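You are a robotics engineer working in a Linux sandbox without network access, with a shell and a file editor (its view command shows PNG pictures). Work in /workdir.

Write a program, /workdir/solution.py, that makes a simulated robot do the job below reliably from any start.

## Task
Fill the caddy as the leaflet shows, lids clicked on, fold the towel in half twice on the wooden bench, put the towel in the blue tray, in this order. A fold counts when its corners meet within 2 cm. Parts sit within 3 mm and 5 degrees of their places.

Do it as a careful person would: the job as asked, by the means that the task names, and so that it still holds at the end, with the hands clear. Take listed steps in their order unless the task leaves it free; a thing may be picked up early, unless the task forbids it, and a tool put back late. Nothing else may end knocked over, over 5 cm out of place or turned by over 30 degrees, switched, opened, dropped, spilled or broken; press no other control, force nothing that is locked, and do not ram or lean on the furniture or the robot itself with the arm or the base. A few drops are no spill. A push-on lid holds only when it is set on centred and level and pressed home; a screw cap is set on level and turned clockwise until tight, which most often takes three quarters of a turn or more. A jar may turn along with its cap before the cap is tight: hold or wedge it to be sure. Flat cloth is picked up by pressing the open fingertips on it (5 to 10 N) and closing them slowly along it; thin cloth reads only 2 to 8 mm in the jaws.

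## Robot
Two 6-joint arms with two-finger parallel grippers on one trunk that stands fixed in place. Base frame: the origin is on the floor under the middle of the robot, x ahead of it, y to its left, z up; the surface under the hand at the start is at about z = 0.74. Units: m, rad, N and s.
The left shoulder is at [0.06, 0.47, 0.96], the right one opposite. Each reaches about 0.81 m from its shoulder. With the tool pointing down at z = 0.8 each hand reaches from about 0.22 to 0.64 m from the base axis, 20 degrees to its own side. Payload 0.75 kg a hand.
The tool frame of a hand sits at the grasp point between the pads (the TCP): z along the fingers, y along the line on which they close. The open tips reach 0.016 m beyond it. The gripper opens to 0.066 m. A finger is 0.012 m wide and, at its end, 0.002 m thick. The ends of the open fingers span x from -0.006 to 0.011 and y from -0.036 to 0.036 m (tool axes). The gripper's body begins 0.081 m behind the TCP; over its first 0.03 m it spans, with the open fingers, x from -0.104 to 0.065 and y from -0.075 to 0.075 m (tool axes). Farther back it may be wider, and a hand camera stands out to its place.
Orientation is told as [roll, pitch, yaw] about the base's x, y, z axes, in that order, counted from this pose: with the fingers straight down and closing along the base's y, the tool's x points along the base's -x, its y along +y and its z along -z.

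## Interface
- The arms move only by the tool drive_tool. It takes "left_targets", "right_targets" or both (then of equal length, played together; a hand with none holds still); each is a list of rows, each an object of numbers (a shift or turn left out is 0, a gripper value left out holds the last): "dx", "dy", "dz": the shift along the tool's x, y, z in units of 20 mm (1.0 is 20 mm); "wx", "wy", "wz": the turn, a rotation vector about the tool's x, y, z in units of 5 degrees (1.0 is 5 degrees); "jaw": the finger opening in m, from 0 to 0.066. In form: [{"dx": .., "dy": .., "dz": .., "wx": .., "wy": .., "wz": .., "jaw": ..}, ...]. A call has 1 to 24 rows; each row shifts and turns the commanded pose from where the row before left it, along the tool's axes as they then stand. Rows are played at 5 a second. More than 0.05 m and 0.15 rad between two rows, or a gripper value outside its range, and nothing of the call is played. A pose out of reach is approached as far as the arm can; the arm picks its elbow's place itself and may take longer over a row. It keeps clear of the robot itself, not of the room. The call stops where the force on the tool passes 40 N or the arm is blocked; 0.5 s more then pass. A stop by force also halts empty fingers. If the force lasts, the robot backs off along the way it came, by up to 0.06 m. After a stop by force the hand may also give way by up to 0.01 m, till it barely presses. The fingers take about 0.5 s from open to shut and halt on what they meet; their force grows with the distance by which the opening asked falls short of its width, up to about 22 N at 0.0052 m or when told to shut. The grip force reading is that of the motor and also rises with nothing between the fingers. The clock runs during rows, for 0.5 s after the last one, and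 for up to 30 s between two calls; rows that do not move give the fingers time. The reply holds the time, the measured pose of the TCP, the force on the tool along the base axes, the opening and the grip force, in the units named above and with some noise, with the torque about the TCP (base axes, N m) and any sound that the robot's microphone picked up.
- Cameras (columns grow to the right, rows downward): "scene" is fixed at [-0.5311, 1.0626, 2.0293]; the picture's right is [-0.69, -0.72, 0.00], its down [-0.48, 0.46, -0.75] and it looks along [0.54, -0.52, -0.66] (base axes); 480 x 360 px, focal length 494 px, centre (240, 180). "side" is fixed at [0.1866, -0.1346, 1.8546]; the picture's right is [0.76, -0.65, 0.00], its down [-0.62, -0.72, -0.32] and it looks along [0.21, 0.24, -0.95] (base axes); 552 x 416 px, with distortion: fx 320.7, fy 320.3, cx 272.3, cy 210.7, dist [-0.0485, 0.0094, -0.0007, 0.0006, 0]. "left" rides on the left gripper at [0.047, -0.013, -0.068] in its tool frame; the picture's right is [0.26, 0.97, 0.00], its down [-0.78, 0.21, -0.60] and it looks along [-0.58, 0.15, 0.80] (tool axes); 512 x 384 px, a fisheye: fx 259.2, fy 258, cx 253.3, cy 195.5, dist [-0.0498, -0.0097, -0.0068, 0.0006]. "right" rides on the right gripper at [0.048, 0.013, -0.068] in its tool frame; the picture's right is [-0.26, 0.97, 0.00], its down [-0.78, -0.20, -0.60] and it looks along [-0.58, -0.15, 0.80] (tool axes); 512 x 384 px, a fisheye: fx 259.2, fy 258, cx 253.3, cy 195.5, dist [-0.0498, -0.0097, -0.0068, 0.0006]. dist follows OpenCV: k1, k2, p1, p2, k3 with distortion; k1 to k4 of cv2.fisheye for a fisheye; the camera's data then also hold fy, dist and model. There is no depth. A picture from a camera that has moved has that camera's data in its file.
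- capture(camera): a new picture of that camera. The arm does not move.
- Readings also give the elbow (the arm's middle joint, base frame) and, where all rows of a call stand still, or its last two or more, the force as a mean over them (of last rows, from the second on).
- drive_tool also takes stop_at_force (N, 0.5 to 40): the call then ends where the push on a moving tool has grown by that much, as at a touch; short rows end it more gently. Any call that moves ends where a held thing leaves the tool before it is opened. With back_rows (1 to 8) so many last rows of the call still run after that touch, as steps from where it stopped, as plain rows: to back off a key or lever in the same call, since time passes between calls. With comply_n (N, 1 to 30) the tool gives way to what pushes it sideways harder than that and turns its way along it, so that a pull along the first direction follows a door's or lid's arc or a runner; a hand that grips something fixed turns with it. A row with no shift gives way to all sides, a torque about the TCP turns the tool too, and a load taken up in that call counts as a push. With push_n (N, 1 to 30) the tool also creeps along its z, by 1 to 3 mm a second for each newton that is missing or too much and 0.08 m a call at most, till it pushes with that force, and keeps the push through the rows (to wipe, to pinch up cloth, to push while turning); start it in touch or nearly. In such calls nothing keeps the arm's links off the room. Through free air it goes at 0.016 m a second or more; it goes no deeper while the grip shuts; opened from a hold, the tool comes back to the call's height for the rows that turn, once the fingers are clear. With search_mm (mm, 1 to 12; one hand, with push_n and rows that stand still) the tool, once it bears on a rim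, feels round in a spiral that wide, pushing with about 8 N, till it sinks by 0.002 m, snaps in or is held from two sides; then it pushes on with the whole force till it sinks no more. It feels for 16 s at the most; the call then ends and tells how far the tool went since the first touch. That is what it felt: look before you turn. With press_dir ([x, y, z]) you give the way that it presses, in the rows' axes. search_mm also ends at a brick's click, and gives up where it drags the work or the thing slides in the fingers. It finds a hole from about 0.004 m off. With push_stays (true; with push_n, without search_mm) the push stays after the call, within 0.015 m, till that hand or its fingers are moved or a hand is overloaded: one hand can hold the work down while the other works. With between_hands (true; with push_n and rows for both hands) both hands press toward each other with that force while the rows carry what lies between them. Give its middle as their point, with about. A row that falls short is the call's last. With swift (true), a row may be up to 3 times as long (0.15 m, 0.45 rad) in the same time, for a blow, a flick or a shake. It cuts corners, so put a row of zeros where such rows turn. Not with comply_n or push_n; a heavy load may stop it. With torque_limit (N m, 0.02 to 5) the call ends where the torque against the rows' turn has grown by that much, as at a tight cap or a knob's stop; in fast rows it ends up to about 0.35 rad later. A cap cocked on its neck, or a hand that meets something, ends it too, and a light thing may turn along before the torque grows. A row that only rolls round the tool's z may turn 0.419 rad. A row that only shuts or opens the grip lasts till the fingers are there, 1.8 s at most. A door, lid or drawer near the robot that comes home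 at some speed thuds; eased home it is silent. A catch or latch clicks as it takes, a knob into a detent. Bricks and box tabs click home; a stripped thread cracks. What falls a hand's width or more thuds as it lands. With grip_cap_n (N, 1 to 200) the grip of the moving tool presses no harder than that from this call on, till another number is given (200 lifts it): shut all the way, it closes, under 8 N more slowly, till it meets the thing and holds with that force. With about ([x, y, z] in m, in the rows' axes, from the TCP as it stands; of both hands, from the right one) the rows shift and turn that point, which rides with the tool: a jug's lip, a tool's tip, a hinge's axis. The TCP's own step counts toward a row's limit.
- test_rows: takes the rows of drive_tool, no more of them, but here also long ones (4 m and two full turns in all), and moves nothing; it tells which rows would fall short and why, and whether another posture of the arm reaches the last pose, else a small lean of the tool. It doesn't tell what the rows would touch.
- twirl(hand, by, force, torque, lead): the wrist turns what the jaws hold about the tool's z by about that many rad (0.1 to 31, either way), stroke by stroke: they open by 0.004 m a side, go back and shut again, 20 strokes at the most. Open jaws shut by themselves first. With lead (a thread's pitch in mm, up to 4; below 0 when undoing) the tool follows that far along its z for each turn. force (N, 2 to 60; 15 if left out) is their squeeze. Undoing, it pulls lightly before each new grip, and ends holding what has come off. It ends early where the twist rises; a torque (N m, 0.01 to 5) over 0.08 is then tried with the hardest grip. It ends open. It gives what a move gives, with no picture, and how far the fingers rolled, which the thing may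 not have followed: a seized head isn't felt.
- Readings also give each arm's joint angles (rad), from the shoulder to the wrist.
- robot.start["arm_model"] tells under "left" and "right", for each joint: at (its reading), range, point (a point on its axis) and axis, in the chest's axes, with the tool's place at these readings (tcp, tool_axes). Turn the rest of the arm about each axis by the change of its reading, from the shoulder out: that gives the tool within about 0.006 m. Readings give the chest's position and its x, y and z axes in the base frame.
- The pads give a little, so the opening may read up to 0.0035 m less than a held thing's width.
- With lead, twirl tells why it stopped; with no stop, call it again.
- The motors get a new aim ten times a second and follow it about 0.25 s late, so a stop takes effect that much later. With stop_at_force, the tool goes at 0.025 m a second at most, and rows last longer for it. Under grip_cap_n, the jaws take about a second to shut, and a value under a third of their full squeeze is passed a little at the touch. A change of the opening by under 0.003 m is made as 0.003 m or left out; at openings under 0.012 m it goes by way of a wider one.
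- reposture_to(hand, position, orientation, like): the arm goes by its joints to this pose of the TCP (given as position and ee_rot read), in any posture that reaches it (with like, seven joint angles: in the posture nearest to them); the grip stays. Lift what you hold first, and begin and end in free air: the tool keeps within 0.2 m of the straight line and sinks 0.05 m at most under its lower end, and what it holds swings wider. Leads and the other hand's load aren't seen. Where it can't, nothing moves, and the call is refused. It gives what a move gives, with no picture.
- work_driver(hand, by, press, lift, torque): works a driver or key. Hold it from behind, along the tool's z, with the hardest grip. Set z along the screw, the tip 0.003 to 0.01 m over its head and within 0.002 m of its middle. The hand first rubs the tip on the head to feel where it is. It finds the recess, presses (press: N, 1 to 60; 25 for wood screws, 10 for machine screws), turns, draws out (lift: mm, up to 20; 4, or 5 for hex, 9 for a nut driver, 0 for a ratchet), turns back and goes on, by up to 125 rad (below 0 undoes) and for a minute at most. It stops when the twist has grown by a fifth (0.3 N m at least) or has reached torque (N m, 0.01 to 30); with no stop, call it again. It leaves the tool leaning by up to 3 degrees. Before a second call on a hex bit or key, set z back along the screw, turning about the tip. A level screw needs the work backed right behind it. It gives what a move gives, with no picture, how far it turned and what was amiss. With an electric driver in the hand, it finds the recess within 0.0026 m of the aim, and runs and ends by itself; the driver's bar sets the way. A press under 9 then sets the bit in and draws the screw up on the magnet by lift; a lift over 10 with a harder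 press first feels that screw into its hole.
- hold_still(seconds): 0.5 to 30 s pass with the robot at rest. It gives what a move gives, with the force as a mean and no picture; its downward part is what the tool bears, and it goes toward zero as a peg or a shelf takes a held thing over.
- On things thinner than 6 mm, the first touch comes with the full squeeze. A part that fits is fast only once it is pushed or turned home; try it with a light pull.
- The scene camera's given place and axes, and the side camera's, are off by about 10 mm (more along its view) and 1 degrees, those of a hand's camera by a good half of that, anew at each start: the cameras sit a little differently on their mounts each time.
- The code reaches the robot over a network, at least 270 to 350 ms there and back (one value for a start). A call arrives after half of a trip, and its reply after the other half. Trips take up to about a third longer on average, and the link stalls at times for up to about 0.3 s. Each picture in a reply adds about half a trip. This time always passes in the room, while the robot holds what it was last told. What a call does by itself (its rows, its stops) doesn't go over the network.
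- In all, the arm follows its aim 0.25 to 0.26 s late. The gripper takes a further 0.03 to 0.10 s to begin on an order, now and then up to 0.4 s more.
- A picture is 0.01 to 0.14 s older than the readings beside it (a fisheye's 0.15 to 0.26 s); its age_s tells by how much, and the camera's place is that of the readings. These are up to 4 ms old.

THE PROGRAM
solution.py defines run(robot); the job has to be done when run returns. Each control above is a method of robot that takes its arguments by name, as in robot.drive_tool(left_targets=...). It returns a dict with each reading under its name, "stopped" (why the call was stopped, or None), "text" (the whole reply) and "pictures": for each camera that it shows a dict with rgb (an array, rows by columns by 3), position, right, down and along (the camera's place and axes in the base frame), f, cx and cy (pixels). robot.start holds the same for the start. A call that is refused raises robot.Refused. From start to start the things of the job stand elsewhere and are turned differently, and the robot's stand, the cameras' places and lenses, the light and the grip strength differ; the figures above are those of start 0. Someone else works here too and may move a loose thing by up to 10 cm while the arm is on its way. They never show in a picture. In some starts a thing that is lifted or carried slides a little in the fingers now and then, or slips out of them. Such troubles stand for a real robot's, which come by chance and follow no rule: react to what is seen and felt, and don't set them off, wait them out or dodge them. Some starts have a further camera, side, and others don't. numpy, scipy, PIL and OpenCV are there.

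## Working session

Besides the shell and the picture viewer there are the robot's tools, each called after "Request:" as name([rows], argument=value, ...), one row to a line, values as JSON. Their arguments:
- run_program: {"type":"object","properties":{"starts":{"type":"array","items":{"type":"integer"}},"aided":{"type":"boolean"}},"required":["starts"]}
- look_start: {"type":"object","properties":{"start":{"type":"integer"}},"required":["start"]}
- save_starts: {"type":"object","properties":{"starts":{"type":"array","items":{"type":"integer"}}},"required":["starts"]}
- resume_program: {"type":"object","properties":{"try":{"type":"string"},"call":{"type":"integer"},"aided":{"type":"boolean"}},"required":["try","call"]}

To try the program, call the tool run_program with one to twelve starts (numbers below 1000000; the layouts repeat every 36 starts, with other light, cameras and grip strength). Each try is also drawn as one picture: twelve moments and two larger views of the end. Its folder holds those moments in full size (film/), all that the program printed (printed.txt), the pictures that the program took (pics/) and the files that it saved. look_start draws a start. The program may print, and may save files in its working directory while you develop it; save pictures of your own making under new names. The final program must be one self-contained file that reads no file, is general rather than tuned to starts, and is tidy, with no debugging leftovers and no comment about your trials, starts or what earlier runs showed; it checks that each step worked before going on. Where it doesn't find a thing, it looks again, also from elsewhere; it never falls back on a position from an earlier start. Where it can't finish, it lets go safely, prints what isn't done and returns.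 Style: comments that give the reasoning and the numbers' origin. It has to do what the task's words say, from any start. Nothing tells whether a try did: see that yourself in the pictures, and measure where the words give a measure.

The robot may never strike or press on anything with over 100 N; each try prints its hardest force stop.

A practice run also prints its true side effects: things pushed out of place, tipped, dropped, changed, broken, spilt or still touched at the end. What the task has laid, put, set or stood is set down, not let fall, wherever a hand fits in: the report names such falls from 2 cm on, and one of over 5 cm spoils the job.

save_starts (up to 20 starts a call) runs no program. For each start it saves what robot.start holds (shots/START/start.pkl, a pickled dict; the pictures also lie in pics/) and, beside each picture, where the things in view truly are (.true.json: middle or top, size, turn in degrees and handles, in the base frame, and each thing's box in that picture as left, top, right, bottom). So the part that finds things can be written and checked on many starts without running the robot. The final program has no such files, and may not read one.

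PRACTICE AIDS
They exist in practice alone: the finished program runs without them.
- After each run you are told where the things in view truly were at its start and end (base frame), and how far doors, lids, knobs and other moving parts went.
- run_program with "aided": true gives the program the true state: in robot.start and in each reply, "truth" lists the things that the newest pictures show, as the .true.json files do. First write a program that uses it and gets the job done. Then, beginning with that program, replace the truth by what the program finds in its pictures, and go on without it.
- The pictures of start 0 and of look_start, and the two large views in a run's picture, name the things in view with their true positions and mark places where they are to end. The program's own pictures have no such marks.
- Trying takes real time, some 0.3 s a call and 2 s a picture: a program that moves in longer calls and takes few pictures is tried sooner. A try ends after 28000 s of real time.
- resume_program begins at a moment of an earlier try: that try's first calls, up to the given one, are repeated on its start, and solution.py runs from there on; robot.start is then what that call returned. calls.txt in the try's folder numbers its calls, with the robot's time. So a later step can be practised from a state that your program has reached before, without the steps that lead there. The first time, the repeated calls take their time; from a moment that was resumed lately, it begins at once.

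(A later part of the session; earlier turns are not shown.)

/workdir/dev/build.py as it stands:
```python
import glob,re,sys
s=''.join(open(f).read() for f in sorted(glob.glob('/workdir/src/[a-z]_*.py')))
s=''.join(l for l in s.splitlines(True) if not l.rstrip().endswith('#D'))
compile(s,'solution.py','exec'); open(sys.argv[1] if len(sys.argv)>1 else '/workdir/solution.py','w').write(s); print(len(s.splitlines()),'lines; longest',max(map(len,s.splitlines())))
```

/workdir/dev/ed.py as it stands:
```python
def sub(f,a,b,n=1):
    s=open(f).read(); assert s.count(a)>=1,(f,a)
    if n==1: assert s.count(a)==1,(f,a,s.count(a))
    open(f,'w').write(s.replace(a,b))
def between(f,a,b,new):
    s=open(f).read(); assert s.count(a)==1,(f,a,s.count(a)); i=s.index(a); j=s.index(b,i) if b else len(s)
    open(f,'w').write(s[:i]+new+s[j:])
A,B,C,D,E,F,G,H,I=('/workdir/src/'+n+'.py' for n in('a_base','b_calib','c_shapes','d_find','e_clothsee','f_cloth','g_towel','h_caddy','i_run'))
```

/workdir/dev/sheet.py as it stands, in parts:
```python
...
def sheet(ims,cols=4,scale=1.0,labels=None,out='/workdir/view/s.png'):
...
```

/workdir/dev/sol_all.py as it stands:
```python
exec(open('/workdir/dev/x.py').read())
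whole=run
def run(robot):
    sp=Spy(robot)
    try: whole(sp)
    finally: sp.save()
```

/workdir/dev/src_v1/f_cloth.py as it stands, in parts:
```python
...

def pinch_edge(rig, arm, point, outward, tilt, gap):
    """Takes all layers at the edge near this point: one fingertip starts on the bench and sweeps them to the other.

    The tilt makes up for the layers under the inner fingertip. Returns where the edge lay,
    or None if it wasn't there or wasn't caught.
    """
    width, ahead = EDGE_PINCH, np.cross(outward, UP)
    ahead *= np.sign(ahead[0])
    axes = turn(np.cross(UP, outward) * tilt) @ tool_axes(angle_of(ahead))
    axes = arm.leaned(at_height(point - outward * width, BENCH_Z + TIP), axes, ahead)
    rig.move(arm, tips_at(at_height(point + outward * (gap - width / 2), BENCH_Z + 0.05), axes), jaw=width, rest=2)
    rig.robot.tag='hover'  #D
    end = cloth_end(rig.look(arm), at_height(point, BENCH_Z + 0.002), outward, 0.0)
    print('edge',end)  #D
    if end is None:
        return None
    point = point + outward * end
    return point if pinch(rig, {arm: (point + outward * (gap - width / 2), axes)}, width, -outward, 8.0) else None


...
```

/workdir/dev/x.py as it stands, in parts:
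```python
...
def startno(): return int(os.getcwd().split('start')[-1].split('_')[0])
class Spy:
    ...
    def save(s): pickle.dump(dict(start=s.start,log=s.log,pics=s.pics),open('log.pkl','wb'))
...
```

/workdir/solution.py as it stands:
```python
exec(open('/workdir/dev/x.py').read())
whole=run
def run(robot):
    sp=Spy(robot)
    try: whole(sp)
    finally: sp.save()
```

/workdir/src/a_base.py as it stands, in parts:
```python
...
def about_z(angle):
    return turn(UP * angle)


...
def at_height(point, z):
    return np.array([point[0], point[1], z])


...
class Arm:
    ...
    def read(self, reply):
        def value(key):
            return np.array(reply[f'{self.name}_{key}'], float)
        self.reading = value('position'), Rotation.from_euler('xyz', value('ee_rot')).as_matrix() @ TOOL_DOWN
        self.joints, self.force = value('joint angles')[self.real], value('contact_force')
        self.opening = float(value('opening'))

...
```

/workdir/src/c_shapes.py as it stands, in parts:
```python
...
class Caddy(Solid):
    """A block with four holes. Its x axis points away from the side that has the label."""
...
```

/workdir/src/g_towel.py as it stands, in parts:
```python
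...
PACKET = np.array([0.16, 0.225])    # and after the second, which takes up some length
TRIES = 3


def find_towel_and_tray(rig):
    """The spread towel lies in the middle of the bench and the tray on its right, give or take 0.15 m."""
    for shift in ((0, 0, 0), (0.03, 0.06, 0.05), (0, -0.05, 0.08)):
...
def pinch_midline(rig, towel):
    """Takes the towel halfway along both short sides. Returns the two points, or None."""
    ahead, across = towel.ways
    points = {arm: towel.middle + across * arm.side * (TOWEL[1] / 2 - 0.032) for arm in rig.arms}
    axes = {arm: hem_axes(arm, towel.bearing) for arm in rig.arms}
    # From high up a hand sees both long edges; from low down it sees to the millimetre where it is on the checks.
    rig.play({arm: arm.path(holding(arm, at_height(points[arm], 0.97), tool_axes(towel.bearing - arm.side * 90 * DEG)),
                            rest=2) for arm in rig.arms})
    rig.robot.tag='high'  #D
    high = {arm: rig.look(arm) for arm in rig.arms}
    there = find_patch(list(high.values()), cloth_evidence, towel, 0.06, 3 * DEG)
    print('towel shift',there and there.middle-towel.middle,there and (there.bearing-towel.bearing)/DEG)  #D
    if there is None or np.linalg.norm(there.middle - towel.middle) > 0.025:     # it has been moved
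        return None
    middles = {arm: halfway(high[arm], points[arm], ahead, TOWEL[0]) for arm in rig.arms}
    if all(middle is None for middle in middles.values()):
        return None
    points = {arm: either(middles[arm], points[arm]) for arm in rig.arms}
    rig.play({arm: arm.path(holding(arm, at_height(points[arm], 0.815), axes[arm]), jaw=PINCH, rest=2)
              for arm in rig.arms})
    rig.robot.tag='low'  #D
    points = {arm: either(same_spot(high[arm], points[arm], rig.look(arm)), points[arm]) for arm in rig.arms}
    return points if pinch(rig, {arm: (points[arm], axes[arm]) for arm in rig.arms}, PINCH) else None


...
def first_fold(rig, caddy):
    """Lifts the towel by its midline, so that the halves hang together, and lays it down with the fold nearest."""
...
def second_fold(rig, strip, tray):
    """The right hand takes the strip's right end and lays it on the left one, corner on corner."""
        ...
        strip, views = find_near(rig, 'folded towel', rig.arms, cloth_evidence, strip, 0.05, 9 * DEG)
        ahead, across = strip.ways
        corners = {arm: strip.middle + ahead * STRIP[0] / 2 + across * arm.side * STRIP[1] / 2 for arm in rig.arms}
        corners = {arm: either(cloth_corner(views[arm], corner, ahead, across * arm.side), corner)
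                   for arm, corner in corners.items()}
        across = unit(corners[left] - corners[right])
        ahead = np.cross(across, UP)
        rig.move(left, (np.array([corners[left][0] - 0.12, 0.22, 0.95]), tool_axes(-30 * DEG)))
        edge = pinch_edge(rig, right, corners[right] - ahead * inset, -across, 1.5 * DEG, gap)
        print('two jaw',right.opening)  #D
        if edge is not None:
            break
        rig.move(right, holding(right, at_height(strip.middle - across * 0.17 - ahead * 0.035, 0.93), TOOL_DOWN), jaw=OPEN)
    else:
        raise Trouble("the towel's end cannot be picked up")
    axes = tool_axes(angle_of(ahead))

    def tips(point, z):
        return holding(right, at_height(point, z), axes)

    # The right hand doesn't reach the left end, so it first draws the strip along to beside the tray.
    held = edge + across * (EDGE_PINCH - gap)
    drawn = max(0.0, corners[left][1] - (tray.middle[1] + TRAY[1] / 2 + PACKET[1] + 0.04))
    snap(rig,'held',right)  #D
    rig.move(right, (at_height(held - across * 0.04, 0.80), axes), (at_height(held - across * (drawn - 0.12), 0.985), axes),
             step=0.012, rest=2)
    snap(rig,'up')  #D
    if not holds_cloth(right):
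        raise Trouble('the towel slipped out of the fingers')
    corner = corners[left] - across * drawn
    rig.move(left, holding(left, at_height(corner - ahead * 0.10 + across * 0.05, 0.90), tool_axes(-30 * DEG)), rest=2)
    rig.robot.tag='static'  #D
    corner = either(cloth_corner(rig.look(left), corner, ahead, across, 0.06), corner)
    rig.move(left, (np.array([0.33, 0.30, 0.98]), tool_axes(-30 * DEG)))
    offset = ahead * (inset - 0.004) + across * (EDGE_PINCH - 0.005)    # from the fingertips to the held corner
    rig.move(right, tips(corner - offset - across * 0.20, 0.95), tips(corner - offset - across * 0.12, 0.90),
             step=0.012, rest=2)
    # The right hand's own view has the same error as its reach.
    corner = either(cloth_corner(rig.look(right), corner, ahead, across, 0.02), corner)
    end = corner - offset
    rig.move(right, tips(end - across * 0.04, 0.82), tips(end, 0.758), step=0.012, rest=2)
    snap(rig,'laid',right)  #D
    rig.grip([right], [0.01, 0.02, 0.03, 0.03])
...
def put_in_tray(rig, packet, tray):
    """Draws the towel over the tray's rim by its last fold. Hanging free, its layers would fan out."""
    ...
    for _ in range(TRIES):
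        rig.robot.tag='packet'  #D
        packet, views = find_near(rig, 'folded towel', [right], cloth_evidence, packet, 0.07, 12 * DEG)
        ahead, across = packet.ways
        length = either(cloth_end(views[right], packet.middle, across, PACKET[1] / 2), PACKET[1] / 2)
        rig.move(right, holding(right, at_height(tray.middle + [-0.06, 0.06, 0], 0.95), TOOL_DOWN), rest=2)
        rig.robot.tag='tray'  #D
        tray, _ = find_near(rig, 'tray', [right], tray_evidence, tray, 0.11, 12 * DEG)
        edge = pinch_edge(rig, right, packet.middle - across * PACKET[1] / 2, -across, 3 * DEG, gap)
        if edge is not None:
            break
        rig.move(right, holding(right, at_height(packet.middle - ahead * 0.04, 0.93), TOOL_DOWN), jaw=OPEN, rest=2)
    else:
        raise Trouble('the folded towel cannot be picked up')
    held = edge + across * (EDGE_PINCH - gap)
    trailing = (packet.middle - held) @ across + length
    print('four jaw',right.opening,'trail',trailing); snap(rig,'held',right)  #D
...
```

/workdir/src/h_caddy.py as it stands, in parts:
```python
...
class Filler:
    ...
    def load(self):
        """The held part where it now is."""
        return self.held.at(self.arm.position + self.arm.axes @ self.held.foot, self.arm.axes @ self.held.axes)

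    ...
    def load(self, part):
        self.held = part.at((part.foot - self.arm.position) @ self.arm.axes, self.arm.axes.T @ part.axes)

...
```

```bash
cd /workdir; python dev/build.py; grep -n "#D\|robot.tag\|show(\|snap(\|tell(\|print(" solution.py
```

```text
1839 lines; longest 127
1821:        print(f'The hands could not be cleared: {trouble}.')
1836:        print('Done: the caddy is filled and the folded towel lies in the tray.')
1838:        print(f"Stopped, as {trouble}. Not done: {', '.join(undone)}.")
```

Request:
run_program(starts=[301,304])

```text
start 301: the program ran to its end; ended at 545 s after 324 calls; force stops 0; side effects: none; picture: runs/037_start301/film.png
truly, at the start (base frame, m): topping caddy middle [0.33, 0.331, 0.755], turned -93.0 degrees; syrup bottle middle [0.556, 0.423, 0.799], turned 130.0 degrees; oil bottle middle [0.536, 0.333, 0.799], turned -5.0 degrees; sugar shaker middle [0.644, 0.312, 0.772], turned 138.0 degrees; cocoa shaker middle [0.443, 0.445, 0.772], turned 108.0 degrees; bottle lid middle [0.591, 0.505, 0.757], turned 90.0 degrees; bottle lid middle [0.525, 0.277, 0.757], turned -73.0 degrees; shaker lid middle [0.415, 0.518, 0.747], turned 128.0 degrees; shaker lid middle [0.75, 0.416, 0.747], turned -46.0 degrees; towel middle [0.452, 0.004, 0.741], its own corners [[0.286, -0.229, 0.741], [0.604, -0.233, 0.741], [0.611, 0.229, 0.741], [0.294, 0.232, 0.743]], 100% lying open; wooden bench top [0.56, 0.0, 0.74], turned -90.0 degrees; blue tray top [0.415, -0.365, 0.745], turned -90.0 degrees; blue tray middle [0.415, -0.365, 0.755], turned -90.0 degrees; topping set leaflet middle [0.775, 0.048, 0.873], turned -90.0 degrees
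truly, at the end (base frame, m): topping caddy middle [0.329, 0.33, 0.755], turned -93.0 degrees; syrup bottle middle [0.36, 0.359, 0.807], turned 132.0 degrees; oil bottle middle [0.357, 0.297, 0.807], turned 39.0 degrees; sugar shaker middle [0.299, 0.362, 0.78], turned 151.0 degrees; cocoa shaker middle [0.296, 0.3, 0.78], turned 139.0 degrees; bottle lid middle [0.36, 0.359, 0.854], turned 83.0 degrees; bottle lid middle [0.357, 0.297, 0.854], turned -52.0 degrees; shaker lid middle [0.299, 0.362, 0.811], turned 139.0 degrees; shaker lid middle [0.296, 0.3, 0.811], turned -24.0 degrees; towel middle [0.377, -0.372, 0.752], its own corners [[0.46, -0.277, 0.75], [0.454, -0.262, 0.754], [0.448, -0.262, 0.752], [0.445, -0.263, 0.746]], 25% lying open; wooden bench top [0.56, 0.0, 0.74], turned -90.0 degrees; blue tray top [0.415, -0.365, 0.745], turned -90.0 degrees; blue tray middle [0.415, -0.365, 0.755], turned -90.0 degrees
Done: the caddy is filled and the folded towel lies in the tray.

start 304: the program ran to its end; ended at 570 s after 276 calls; force stops 0; side effects: none; picture: runs/037_start304/film.png
truly, at the start (base frame, m): topping caddy middle [0.395, 0.37, 0.755], turned -77.0 degrees; syrup bottle middle [0.595, 0.538, 0.799], turned 3.0 degrees; oil bottle middle [0.717, 0.369, 0.799], turned 130.0 degrees; sugar shaker middle [0.703, 0.517, 0.772], turned -125.0 degrees; cocoa shaker middle [0.546, 0.349, 0.772], turned 0.0 degrees; bottle lid middle [0.618, 0.34, 0.757], turned -84.0 degrees; bottle lid middle [0.348, 0.501, 0.757], turned 111.0 degrees; shaker lid middle [0.699, 0.28, 0.747], turned -5.0 degrees; shaker lid middle [0.636, 0.431, 0.747], turned 26.0 degrees; towel middle [0.483, 0.011, 0.741], its own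 corners [[0.318, -0.223, 0.741], [0.635, -0.225, 0.741], [0.641, 0.236, 0.741], [0.324, 0.239, 0.743]], 100% lying open; wooden bench top [0.61, 0.0, 0.74], turned -90.0 degrees; blue tray top [0.465, -0.365, 0.745], turned -90.0 degrees; blue tray middle [0.465, -0.365, 0.755], turned -90.0 degrees
truly, at the end (base frame, m): topping caddy middle [0.394, 0.37, 0.755], turned -77.0 degrees; syrup bottle middle [0.417, 0.407, 0.807], turned 9.0 degrees; oil bottle middle [0.432, 0.347, 0.807], turned 173.0 degrees; sugar shaker middle [0.357, 0.394, 0.78], turned -117.0 degrees; cocoa shaker middle [0.37, 0.333, 0.78], turned 68.0 degrees; bottle lid middle [0.417, 0.407, 0.854], turned -58.0 degrees; bottle lid middle [0.432, 0.347, 0.854], turned 147.0 degrees; shaker lid middle [0.699, 0.28, 0.747], turned -5.0 degrees; shaker lid middle [0.636, 0.431, 0.747], turned 26.0 degrees; towel middle [0.483, 0.011, 0.741], its own corners [[0.318, -0.223, 0.741], [0.635, -0.225, 0.741], [0.641, 0.236, 0.741], [0.324, 0.239, 0.743]], 100% lying open; wooden bench top [0.61, 0.0, 0.74], turned -90.0 degrees; blue tray top [0.465, -0.365, 0.745], turned -90.0 degrees; blue tray middle [0.465, -0.365, 0.755], turned -90.0 degrees
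Stopped, as the bottle lid is nowhere to be seen. Not done: filling the caddy, the first fold, the second fold, putting the towel in the tray.
```

```bash
cd /workdir/runs/037_start304; ls; ls pics | wc -l; cat printed.txt; awk '{print substr($0,1,110)}' calls.txt | sed -n 150,290p | grep -v "drive_tool" | head -80; ls pics | grep png | tail -50 | head -30
```

```text
calls.txt
film
film.png
pics
printed.txt
solution.py
176
Stopped, as the bottle lid is nowhere to be seen. Not done: filling the caddy, the first fold, the second fold, putting the towel in the tray.
152 273.1 s capture
157 279.7 s capture
162 286.3 s capture
166 294.8 s capture
169 299.2 s capture
180 314.9 s capture
183 319.6 s capture
185 322.3 s capture
187 325.4 s capture
189 331.9 s capture
191 334.9 s capture
193 338.8 s capture
195 341.7 s capture
197 350.0 s capture
199 352.7 s capture
201 355.8 s capture
203 361.9 s capture
205 364.8 s capture
207 368.8 s capture
209 371.7 s capture
212 391.3 s capture
215 398.1 s capture
217 400.9 s capture
219 404.0 s capture
221 411.1 s capture
223 414.0 s capture
225 417.9 s capture
227 420.8 s capture
230 443.7 s capture
233 451.2 s capture
235 453.9 s capture
237 457.0 s capture
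240 474.1 s capture
243 481.3 s capture
245 484.0 s capture
247 487.1 s capture
250 504.3 s capture
253 511.1 s capture
255 513.8 s capture
257 516.9 s capture
260 533.3 s capture
263 540.1 s capture
265 542.9 s capture
267 546.1 s capture
269 553.2 s capture
271 556.2 s capture
273 560.1 s capture
275 563.0 s capture
175_left.png
177_left.png
182_left.png
187_left.png
193_left.png
197_left.png
200_left.png
212_left.png
216_left.png
218_left.png
220_left.png
222_left.png
224_left.png
227_left.png
229_left.png
231_left.png
233_left.png
235_left.png
238_left.png
240_left.png
242_left.png
244_left.png
248_left.png
251_left.png
253_left.png
255_left.png
258_left.png
260_left.png
262_left.png
264_left.png
```

View /workdir/runs/037_start304/film.png

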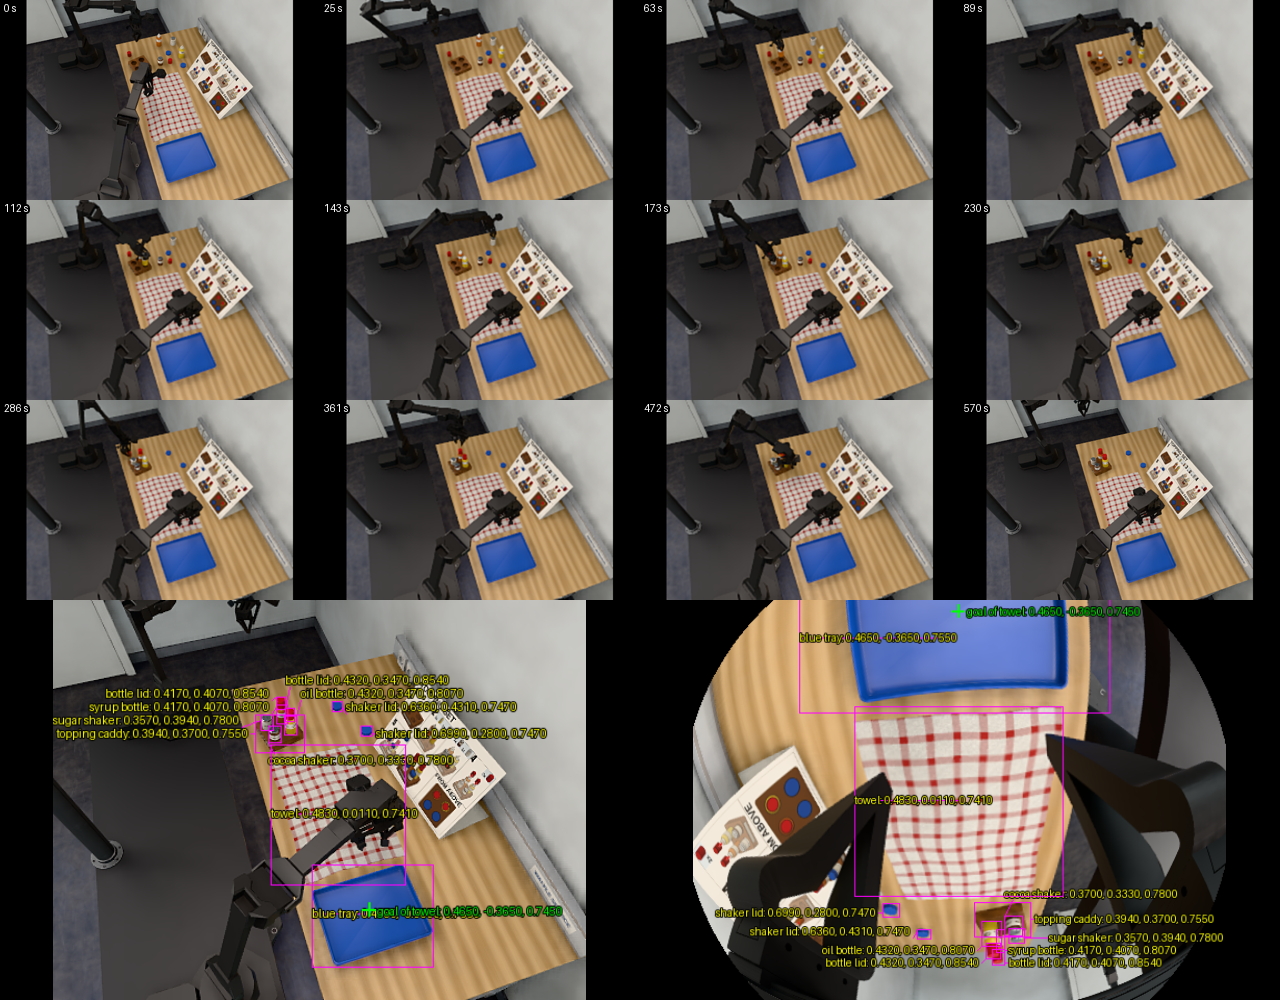

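```bash
cd /workdir/runs/037_start304; sed -n 150,190p calls.txt | cut -c1-200; ls pics | grep png | tr '\n' ' '; cat /workdir/dev/sheet.py
```

```text
150 271.5 s drive_tool
151 272.7 s drive_tool
152 273.1 s capture
153 275.2 s drive_tool
154 276.7 s drive_tool
155 278.0 s drive_tool
156 279.3 s drive_tool
157 279.7 s capture
158 281.7 s drive_tool
159 283.3 s drive_tool
160 284.6 s drive_tool
161 285.9 s drive_tool
162 286.3 s capture
163 288.5 s drive_tool
164 290.2 s drive_tool
165 294.4 s drive_tool
166 294.8 s capture
167 297.5 s drive_tool
168 298.8 s drive_tool
169 299.2 s capture
170 301.5 s drive_tool
171 302.8 s drive_tool
172 304.1 s drive_tool
173 305.3 s drive_tool
174 306.6 s drive_tool
175 308.4 s drive_tool
176 309.9 s drive_tool
177 311.2 s drive_tool
178 312.8 s drive_tool
179 314.5 s drive_tool
180 314.9 s capture
181 316.9 s drive_tool
182 319.2 s drive_tool
183 319.6 s capture
184 322.0 s drive_tool
185 322.3 s capture
186 325.1 s drive_tool
187 325.4 s capture
188 331.6 s drive_tool
189 331.9 s capture
190 334.5 s drive_tool
000_left.png 000_right.png 000_scene.png 000_side.png 002_left.png 003_right.png 006_left.png 007_right.png 009_left.png 010_right.png 014_left.png 016_left.png 019_left.png 023_left.png 026_left.png 031_left.png 036_left.png 039_left.png 053_left.png 056_left.png 062_left.png 068_left.png 071_left.png 092_left.png 095_left.png 100_left.png 105_left.png 109_left.png 121_left.png 124_left.png 128_left.png 133_left.png 136_left.png 148_left.png 151_left.png 155_left.png 160_left.png 163_left.png 175_left.png 177_left.png 182_left.png 187_left.png 193_left.png 197_left.png 200_left.png 212_left.png 216_left.png 218_left.png 220_left.png 222_left.png 224_left.png 227_left.png 229_left.png 231_left.png 233_left.png 235_left.png 238_left.png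 240_left.png 242_left.png 244_left.png 248_left.png 251_left.png 253_left.png 255_left.png 258_left.png 260_left.png 262_left.png 264_left.png 268_left.png 271_left.png 273_left.png 275_left.png 279_left.png 282_left.png 284_left.png 286_left.png 290_left.png 293_left.png 295_left.png 297_left.png 301_left.png 304_left.png 306_left.png 308_left.png 310_left.png 312_left.png 315_left.png 317_left.png import sys,pickle,cv2,numpy as np
def load(run):
    import glob
    d=sorted(glob.glob(f'/workdir/runs/{run}*'))[0] if not run.startswith('/') else run
    return pickle.load(open(d+'/log.pkl','rb'))
def sheet(ims,cols=4,scale=1.0,labels=None,out='/workdir/view/s.png'):
    H=max(i.shape[0] for i in ims); W=max(i.shape[1] for i in ims); L=[]
    for k,im in enumerate(ims):
        c=np.zeros((H,W,3),np.uint8); c[:im.shape[0],:im.shape[1]]=im
        c=cv2.resize(c,None,fx=scale,fy=scale,interpolation=cv2.INTER_CUBIC if scale>1 else cv2.INTER_AREA)
        if labels: cv2.putText(c,str(labels[k]),(4,18),0,0.6,(0,255,0),2)
        L.append(c)
    while len(L)%cols: L.append(L[0]*0)
    cv2.imwrite(out,np.vstack([np.hstack(L[i:i+cols]) for i in range(0,len(L),cols)])[:,:,::-1])
if __name__=='__main__':
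    L=load(sys.argv[1]); idx=eval(sys.argv[2]) if len(sys.argv)>2 else range(len(L['pics']))
    idx=[i for i in idx if i<len(L['pics'])]
    sheet([L['pics'][i]['rgb'] for i in idx],int(sys.argv[3]) if len(sys.argv)>3 else 4,float(sys.argv[4]) if len(sys.argv)>4 else 1,[f"{i} {L['pics'][i]['tag']}" for i in idx])
```

```bash
cd /workdir/dev; python -c "
from sheet import *
n=['175','177','182','187','193','197','200','212']
sheet([cv2.imread(f'/workdir/runs/037_start304/pics/{k}_left.png')[:,:,::-1] for k in n],4,0.75,n)"
```

```text
(no output)
```

View /workdir/view/s.png

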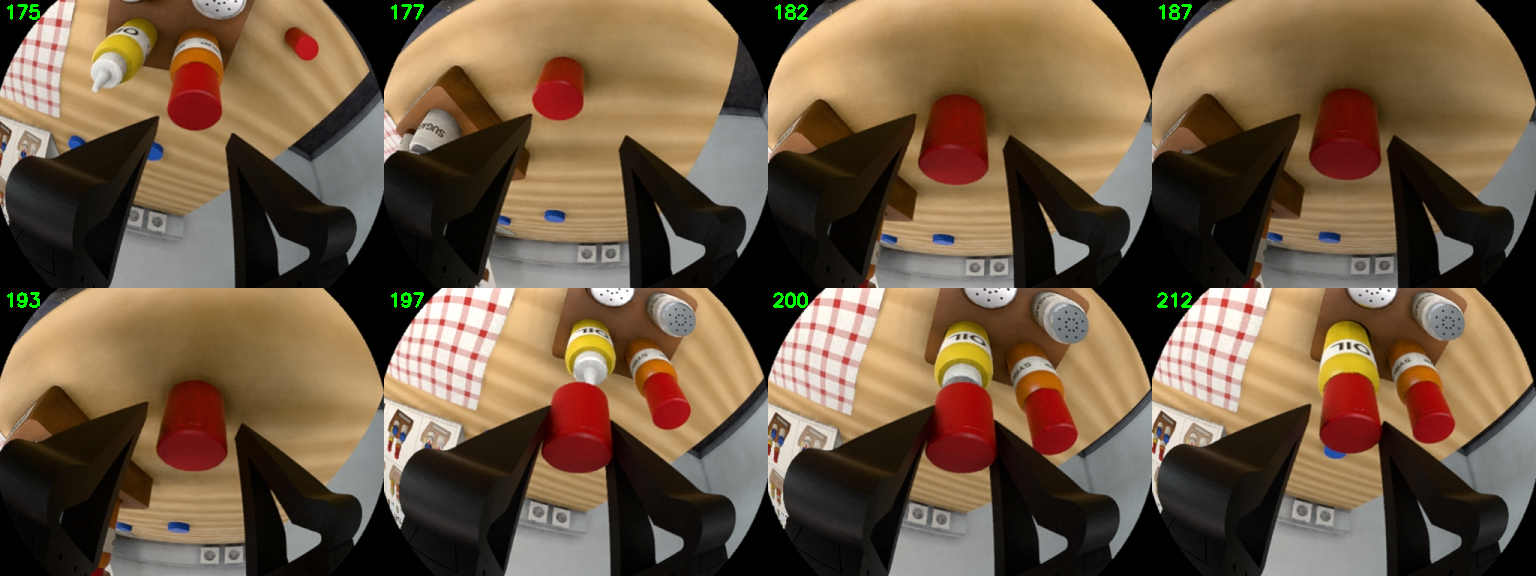

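```bash
cd /workdir; cp dev/sol_all.py solution.py; cat runs/037_start304/pics/212_left.json | head -c 900; echo; cat runs/037_start304/pics/200_left.json | head -c 900; cd dev; python -c "
from sheet import *
n=['200','212','216']
sheet([cv2.imread(f'/workdir/runs/037_start304/pics/{k}_left.png')[:,:,::-1] for k in n],3,1.1,n)"
```

```text
{"position": [0.3727, 0.316, 0.9526], "right": [-0.4952, 0.868, -0.0381], "down": [0.509, 0.3254, 0.7968], "along": [0.704, 0.3752, -0.6029], "f": 259.2, "cx": 253.3, "cy": 195.5, "fy": 258.0, "dist": [-0.0498, -0.0097, -0.0068, 0.0006], "model": "fisheye", "age_s": 0.206}
{"position": [0.3745, 0.318, 0.9419], "right": [-0.4921, 0.8693, -0.0476], "down": [0.5095, 0.332, 0.7938], "along": [0.7058, 0.3662, -0.6063], "f": 259.2, "cx": 253.3, "cy": 195.5, "fy": 258.0, "dist": [-0.0498, -0.0097, -0.0068, 0.0006], "model": "fisheye", "age_s": 0.22}
```

View /workdir/view/s.png

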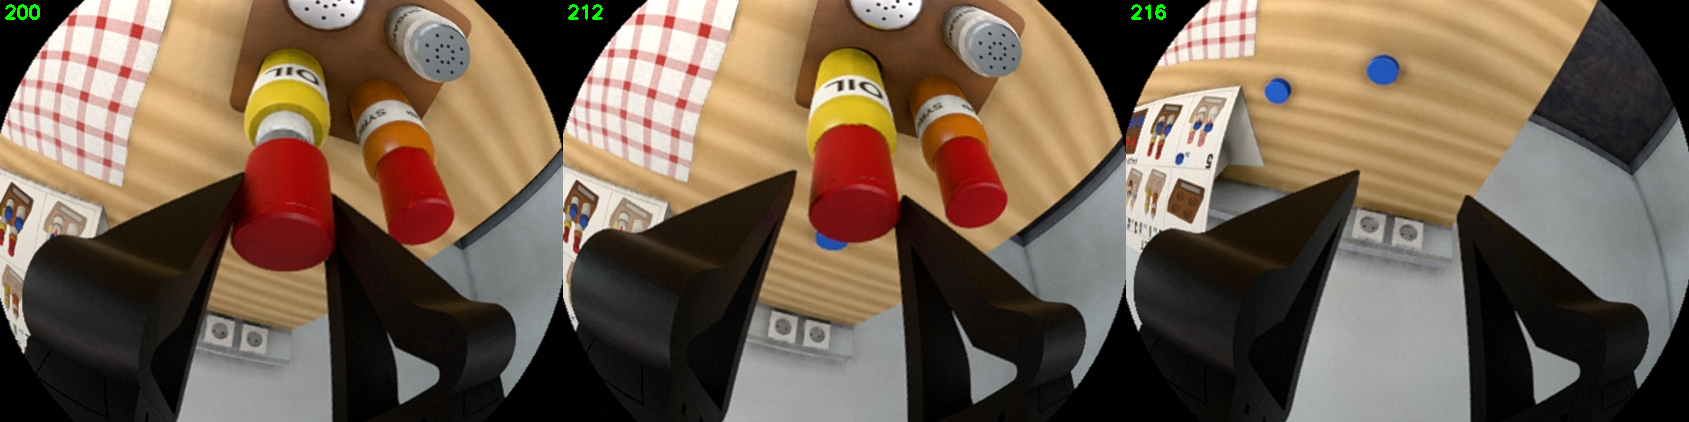

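Request:
run_program(starts=[304], aided=true)

```text
start 304: the program ran to its end; ended at 583 s after 324 calls; force stops 0; side effects: none; picture: runs/038_start304/film.png
truly, at the start (base frame, m): topping caddy middle [0.395, 0.37, 0.755], turned -77.0 degrees; syrup bottle middle [0.595, 0.538, 0.799], turned 3.0 degrees; oil bottle middle [0.717, 0.369, 0.799], turned 130.0 degrees; sugar shaker middle [0.703, 0.517, 0.772], turned -125.0 degrees; cocoa shaker middle [0.546, 0.349, 0.772], turned 0.0 degrees; bottle lid middle [0.618, 0.34, 0.757], turned -84.0 degrees; bottle lid middle [0.348, 0.501, 0.757], turned 111.0 degrees; shaker lid middle [0.699, 0.28, 0.747], turned -5.0 degrees; shaker lid middle [0.636, 0.431, 0.747], turned 26.0 degrees; towel middle [0.483, 0.011, 0.741], its own corners [[0.318, -0.223, 0.741], [0.635, -0.225, 0.741], [0.641, 0.236, 0.741], [0.324, 0.239, 0.743]], 100% lying open; wooden bench top [0.61, 0.0, 0.74], turned -90.0 degrees; blue tray top [0.465, -0.365, 0.745], turned -90.0 degrees; blue tray middle [0.465, -0.365, 0.755], turned -90.0 degrees
truly, at the end (base frame, m): topping caddy middle [0.394, 0.371, 0.755], turned -77.0 degrees; syrup bottle middle [0.417, 0.408, 0.807], turned 4.0 degrees; oil bottle middle [0.431, 0.348, 0.807], turned 172.0 degrees; sugar shaker middle [0.356, 0.395, 0.78], turned -116.0 degrees; cocoa shaker middle [0.372, 0.334, 0.78], turned 68.0 degrees; bottle lid middle [0.417, 0.408, 0.854], turned -58.0 degrees; bottle lid middle [0.431, 0.348, 0.854], turned 149.0 degrees; shaker lid middle [0.356, 0.395, 0.811], turned 56.0 degrees; shaker lid middle [0.372, 0.334, 0.811], turned 43.0 degrees; towel middle [0.433, -0.373, 0.753], its own corners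 [[0.503, -0.28, 0.758], [0.511, -0.262, 0.75], [0.51, -0.266, 0.748], [0.509, -0.27, 0.746]], 25% lying open; wooden bench top [0.61, 0.0, 0.74], turned -90.0 degrees; blue tray top [0.465, -0.365, 0.745], turned -90.0 degrees; blue tray middle [0.465, -0.365, 0.755], turned -90.0 degrees
```

```bash
cd /workdir; cat > dev/e1.py <<'E'
exec(open('/workdir/dev/ed.py').read())
sub(G,"(TOWEL[1] / 2 - 0.032) for arm","(TOWEL[1] / 2 - INSET[arm.name]) for arm")
sub(G,"TRIES = 3\n","TRIES = 3\nINSET = {'left': 0.032, 'right': 0.020}\nPACKET_PINCH = 0.066\nOVERSHOOT = 0.005\n")
sub(F,"def pinch_edge(rig, arm, point, outward, tilt, gap):","def pinch_edge(rig, arm, point, outward, width, tilt, gap):")
sub(F,"    width, ahead = EDGE_PINCH, np.cross(outward, UP)\n","    ahead = np.cross(outward, UP)\n")
sub(G,"-across, 1.5 * DEG, gap)","-across, EDGE_PINCH, 1.5 * DEG, gap)")
sub(G,"-across, 3 * DEG, gap)","-across, PACKET_PINCH, 3 * DEG, gap)")
sub(G,"    held = edge + across * (EDGE_PINCH - gap)\n    trailing","    held = edge + across * (PACKET_PINCH - gap)\n    trailing")
sub(G,"across * (EDGE_PINCH - 0.005) ","across * (EDGE_PINCH - OVERSHOOT) ")
E
python dev/e1.py; cat > dev/sol_towel.py <<'E'
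exec(open('/workdir/dev/x.py').read())
exec(open('/workdir/dev/var.py').read())
def run(robot):
    sp=Spy(robot); rig=Rig(sp); n=startno(); vary(n)
    t=[t for t in robot.start['truth'] if 'caddy' in t['name']]
    caddy=Caddy(at_height(t[0]['centre'],.74),about_z((t[0]['yaw']+90)*DEG)) if t else Caddy([0.35,0.4,.74])
    try:
        strip,tray=first_fold(rig,caddy); packet=second_fold(rig,strip,tray); put_in_tray(rig,packet,tray)
    finally: sp.save()
E
cat > dev/var.py <<'E'
def vary(n):
    global PACKET_PINCH
    PACKET_PINCH=[0.066,0.044][n%2]
    print('VAR',PACKET_PINCH,INSET)
E
cp dev/sol_towel.py solution.py; python - <<'E'
import pickle
L=pickle.load(open('/workdir/runs/038_start304/log.pkl','rb'))
print([t for t in L['start']['truth'] if 'caddy' in t['name'] or 'towel' in t['name']])
E
```

```text
[{'name': 'topping caddy', 'centre': [0.395, 0.37, 0.755], 'size': [0.132, 0.132, 0.03], 'yaw': -77.0, 'tilt': 0, 'foot_top_z': [0.74, 0.77]}, {'name': 'towel', 'centre': [0.483, 0.011, 0.741], 'corners': [[0.318, -0.223, 0.741], [0.635, -0.225, 0.741], [0.641, 0.236, 0.741], [0.324, 0.239, 0.743]], 'top_z': 0.743, 'own_corners': [[0.318, -0.223, 0.741], [0.635, -0.225, 0.741], [0.641, 0.236, 0.741], [0.324, 0.239, 0.743]], 'lies_open': 1.0}]
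```

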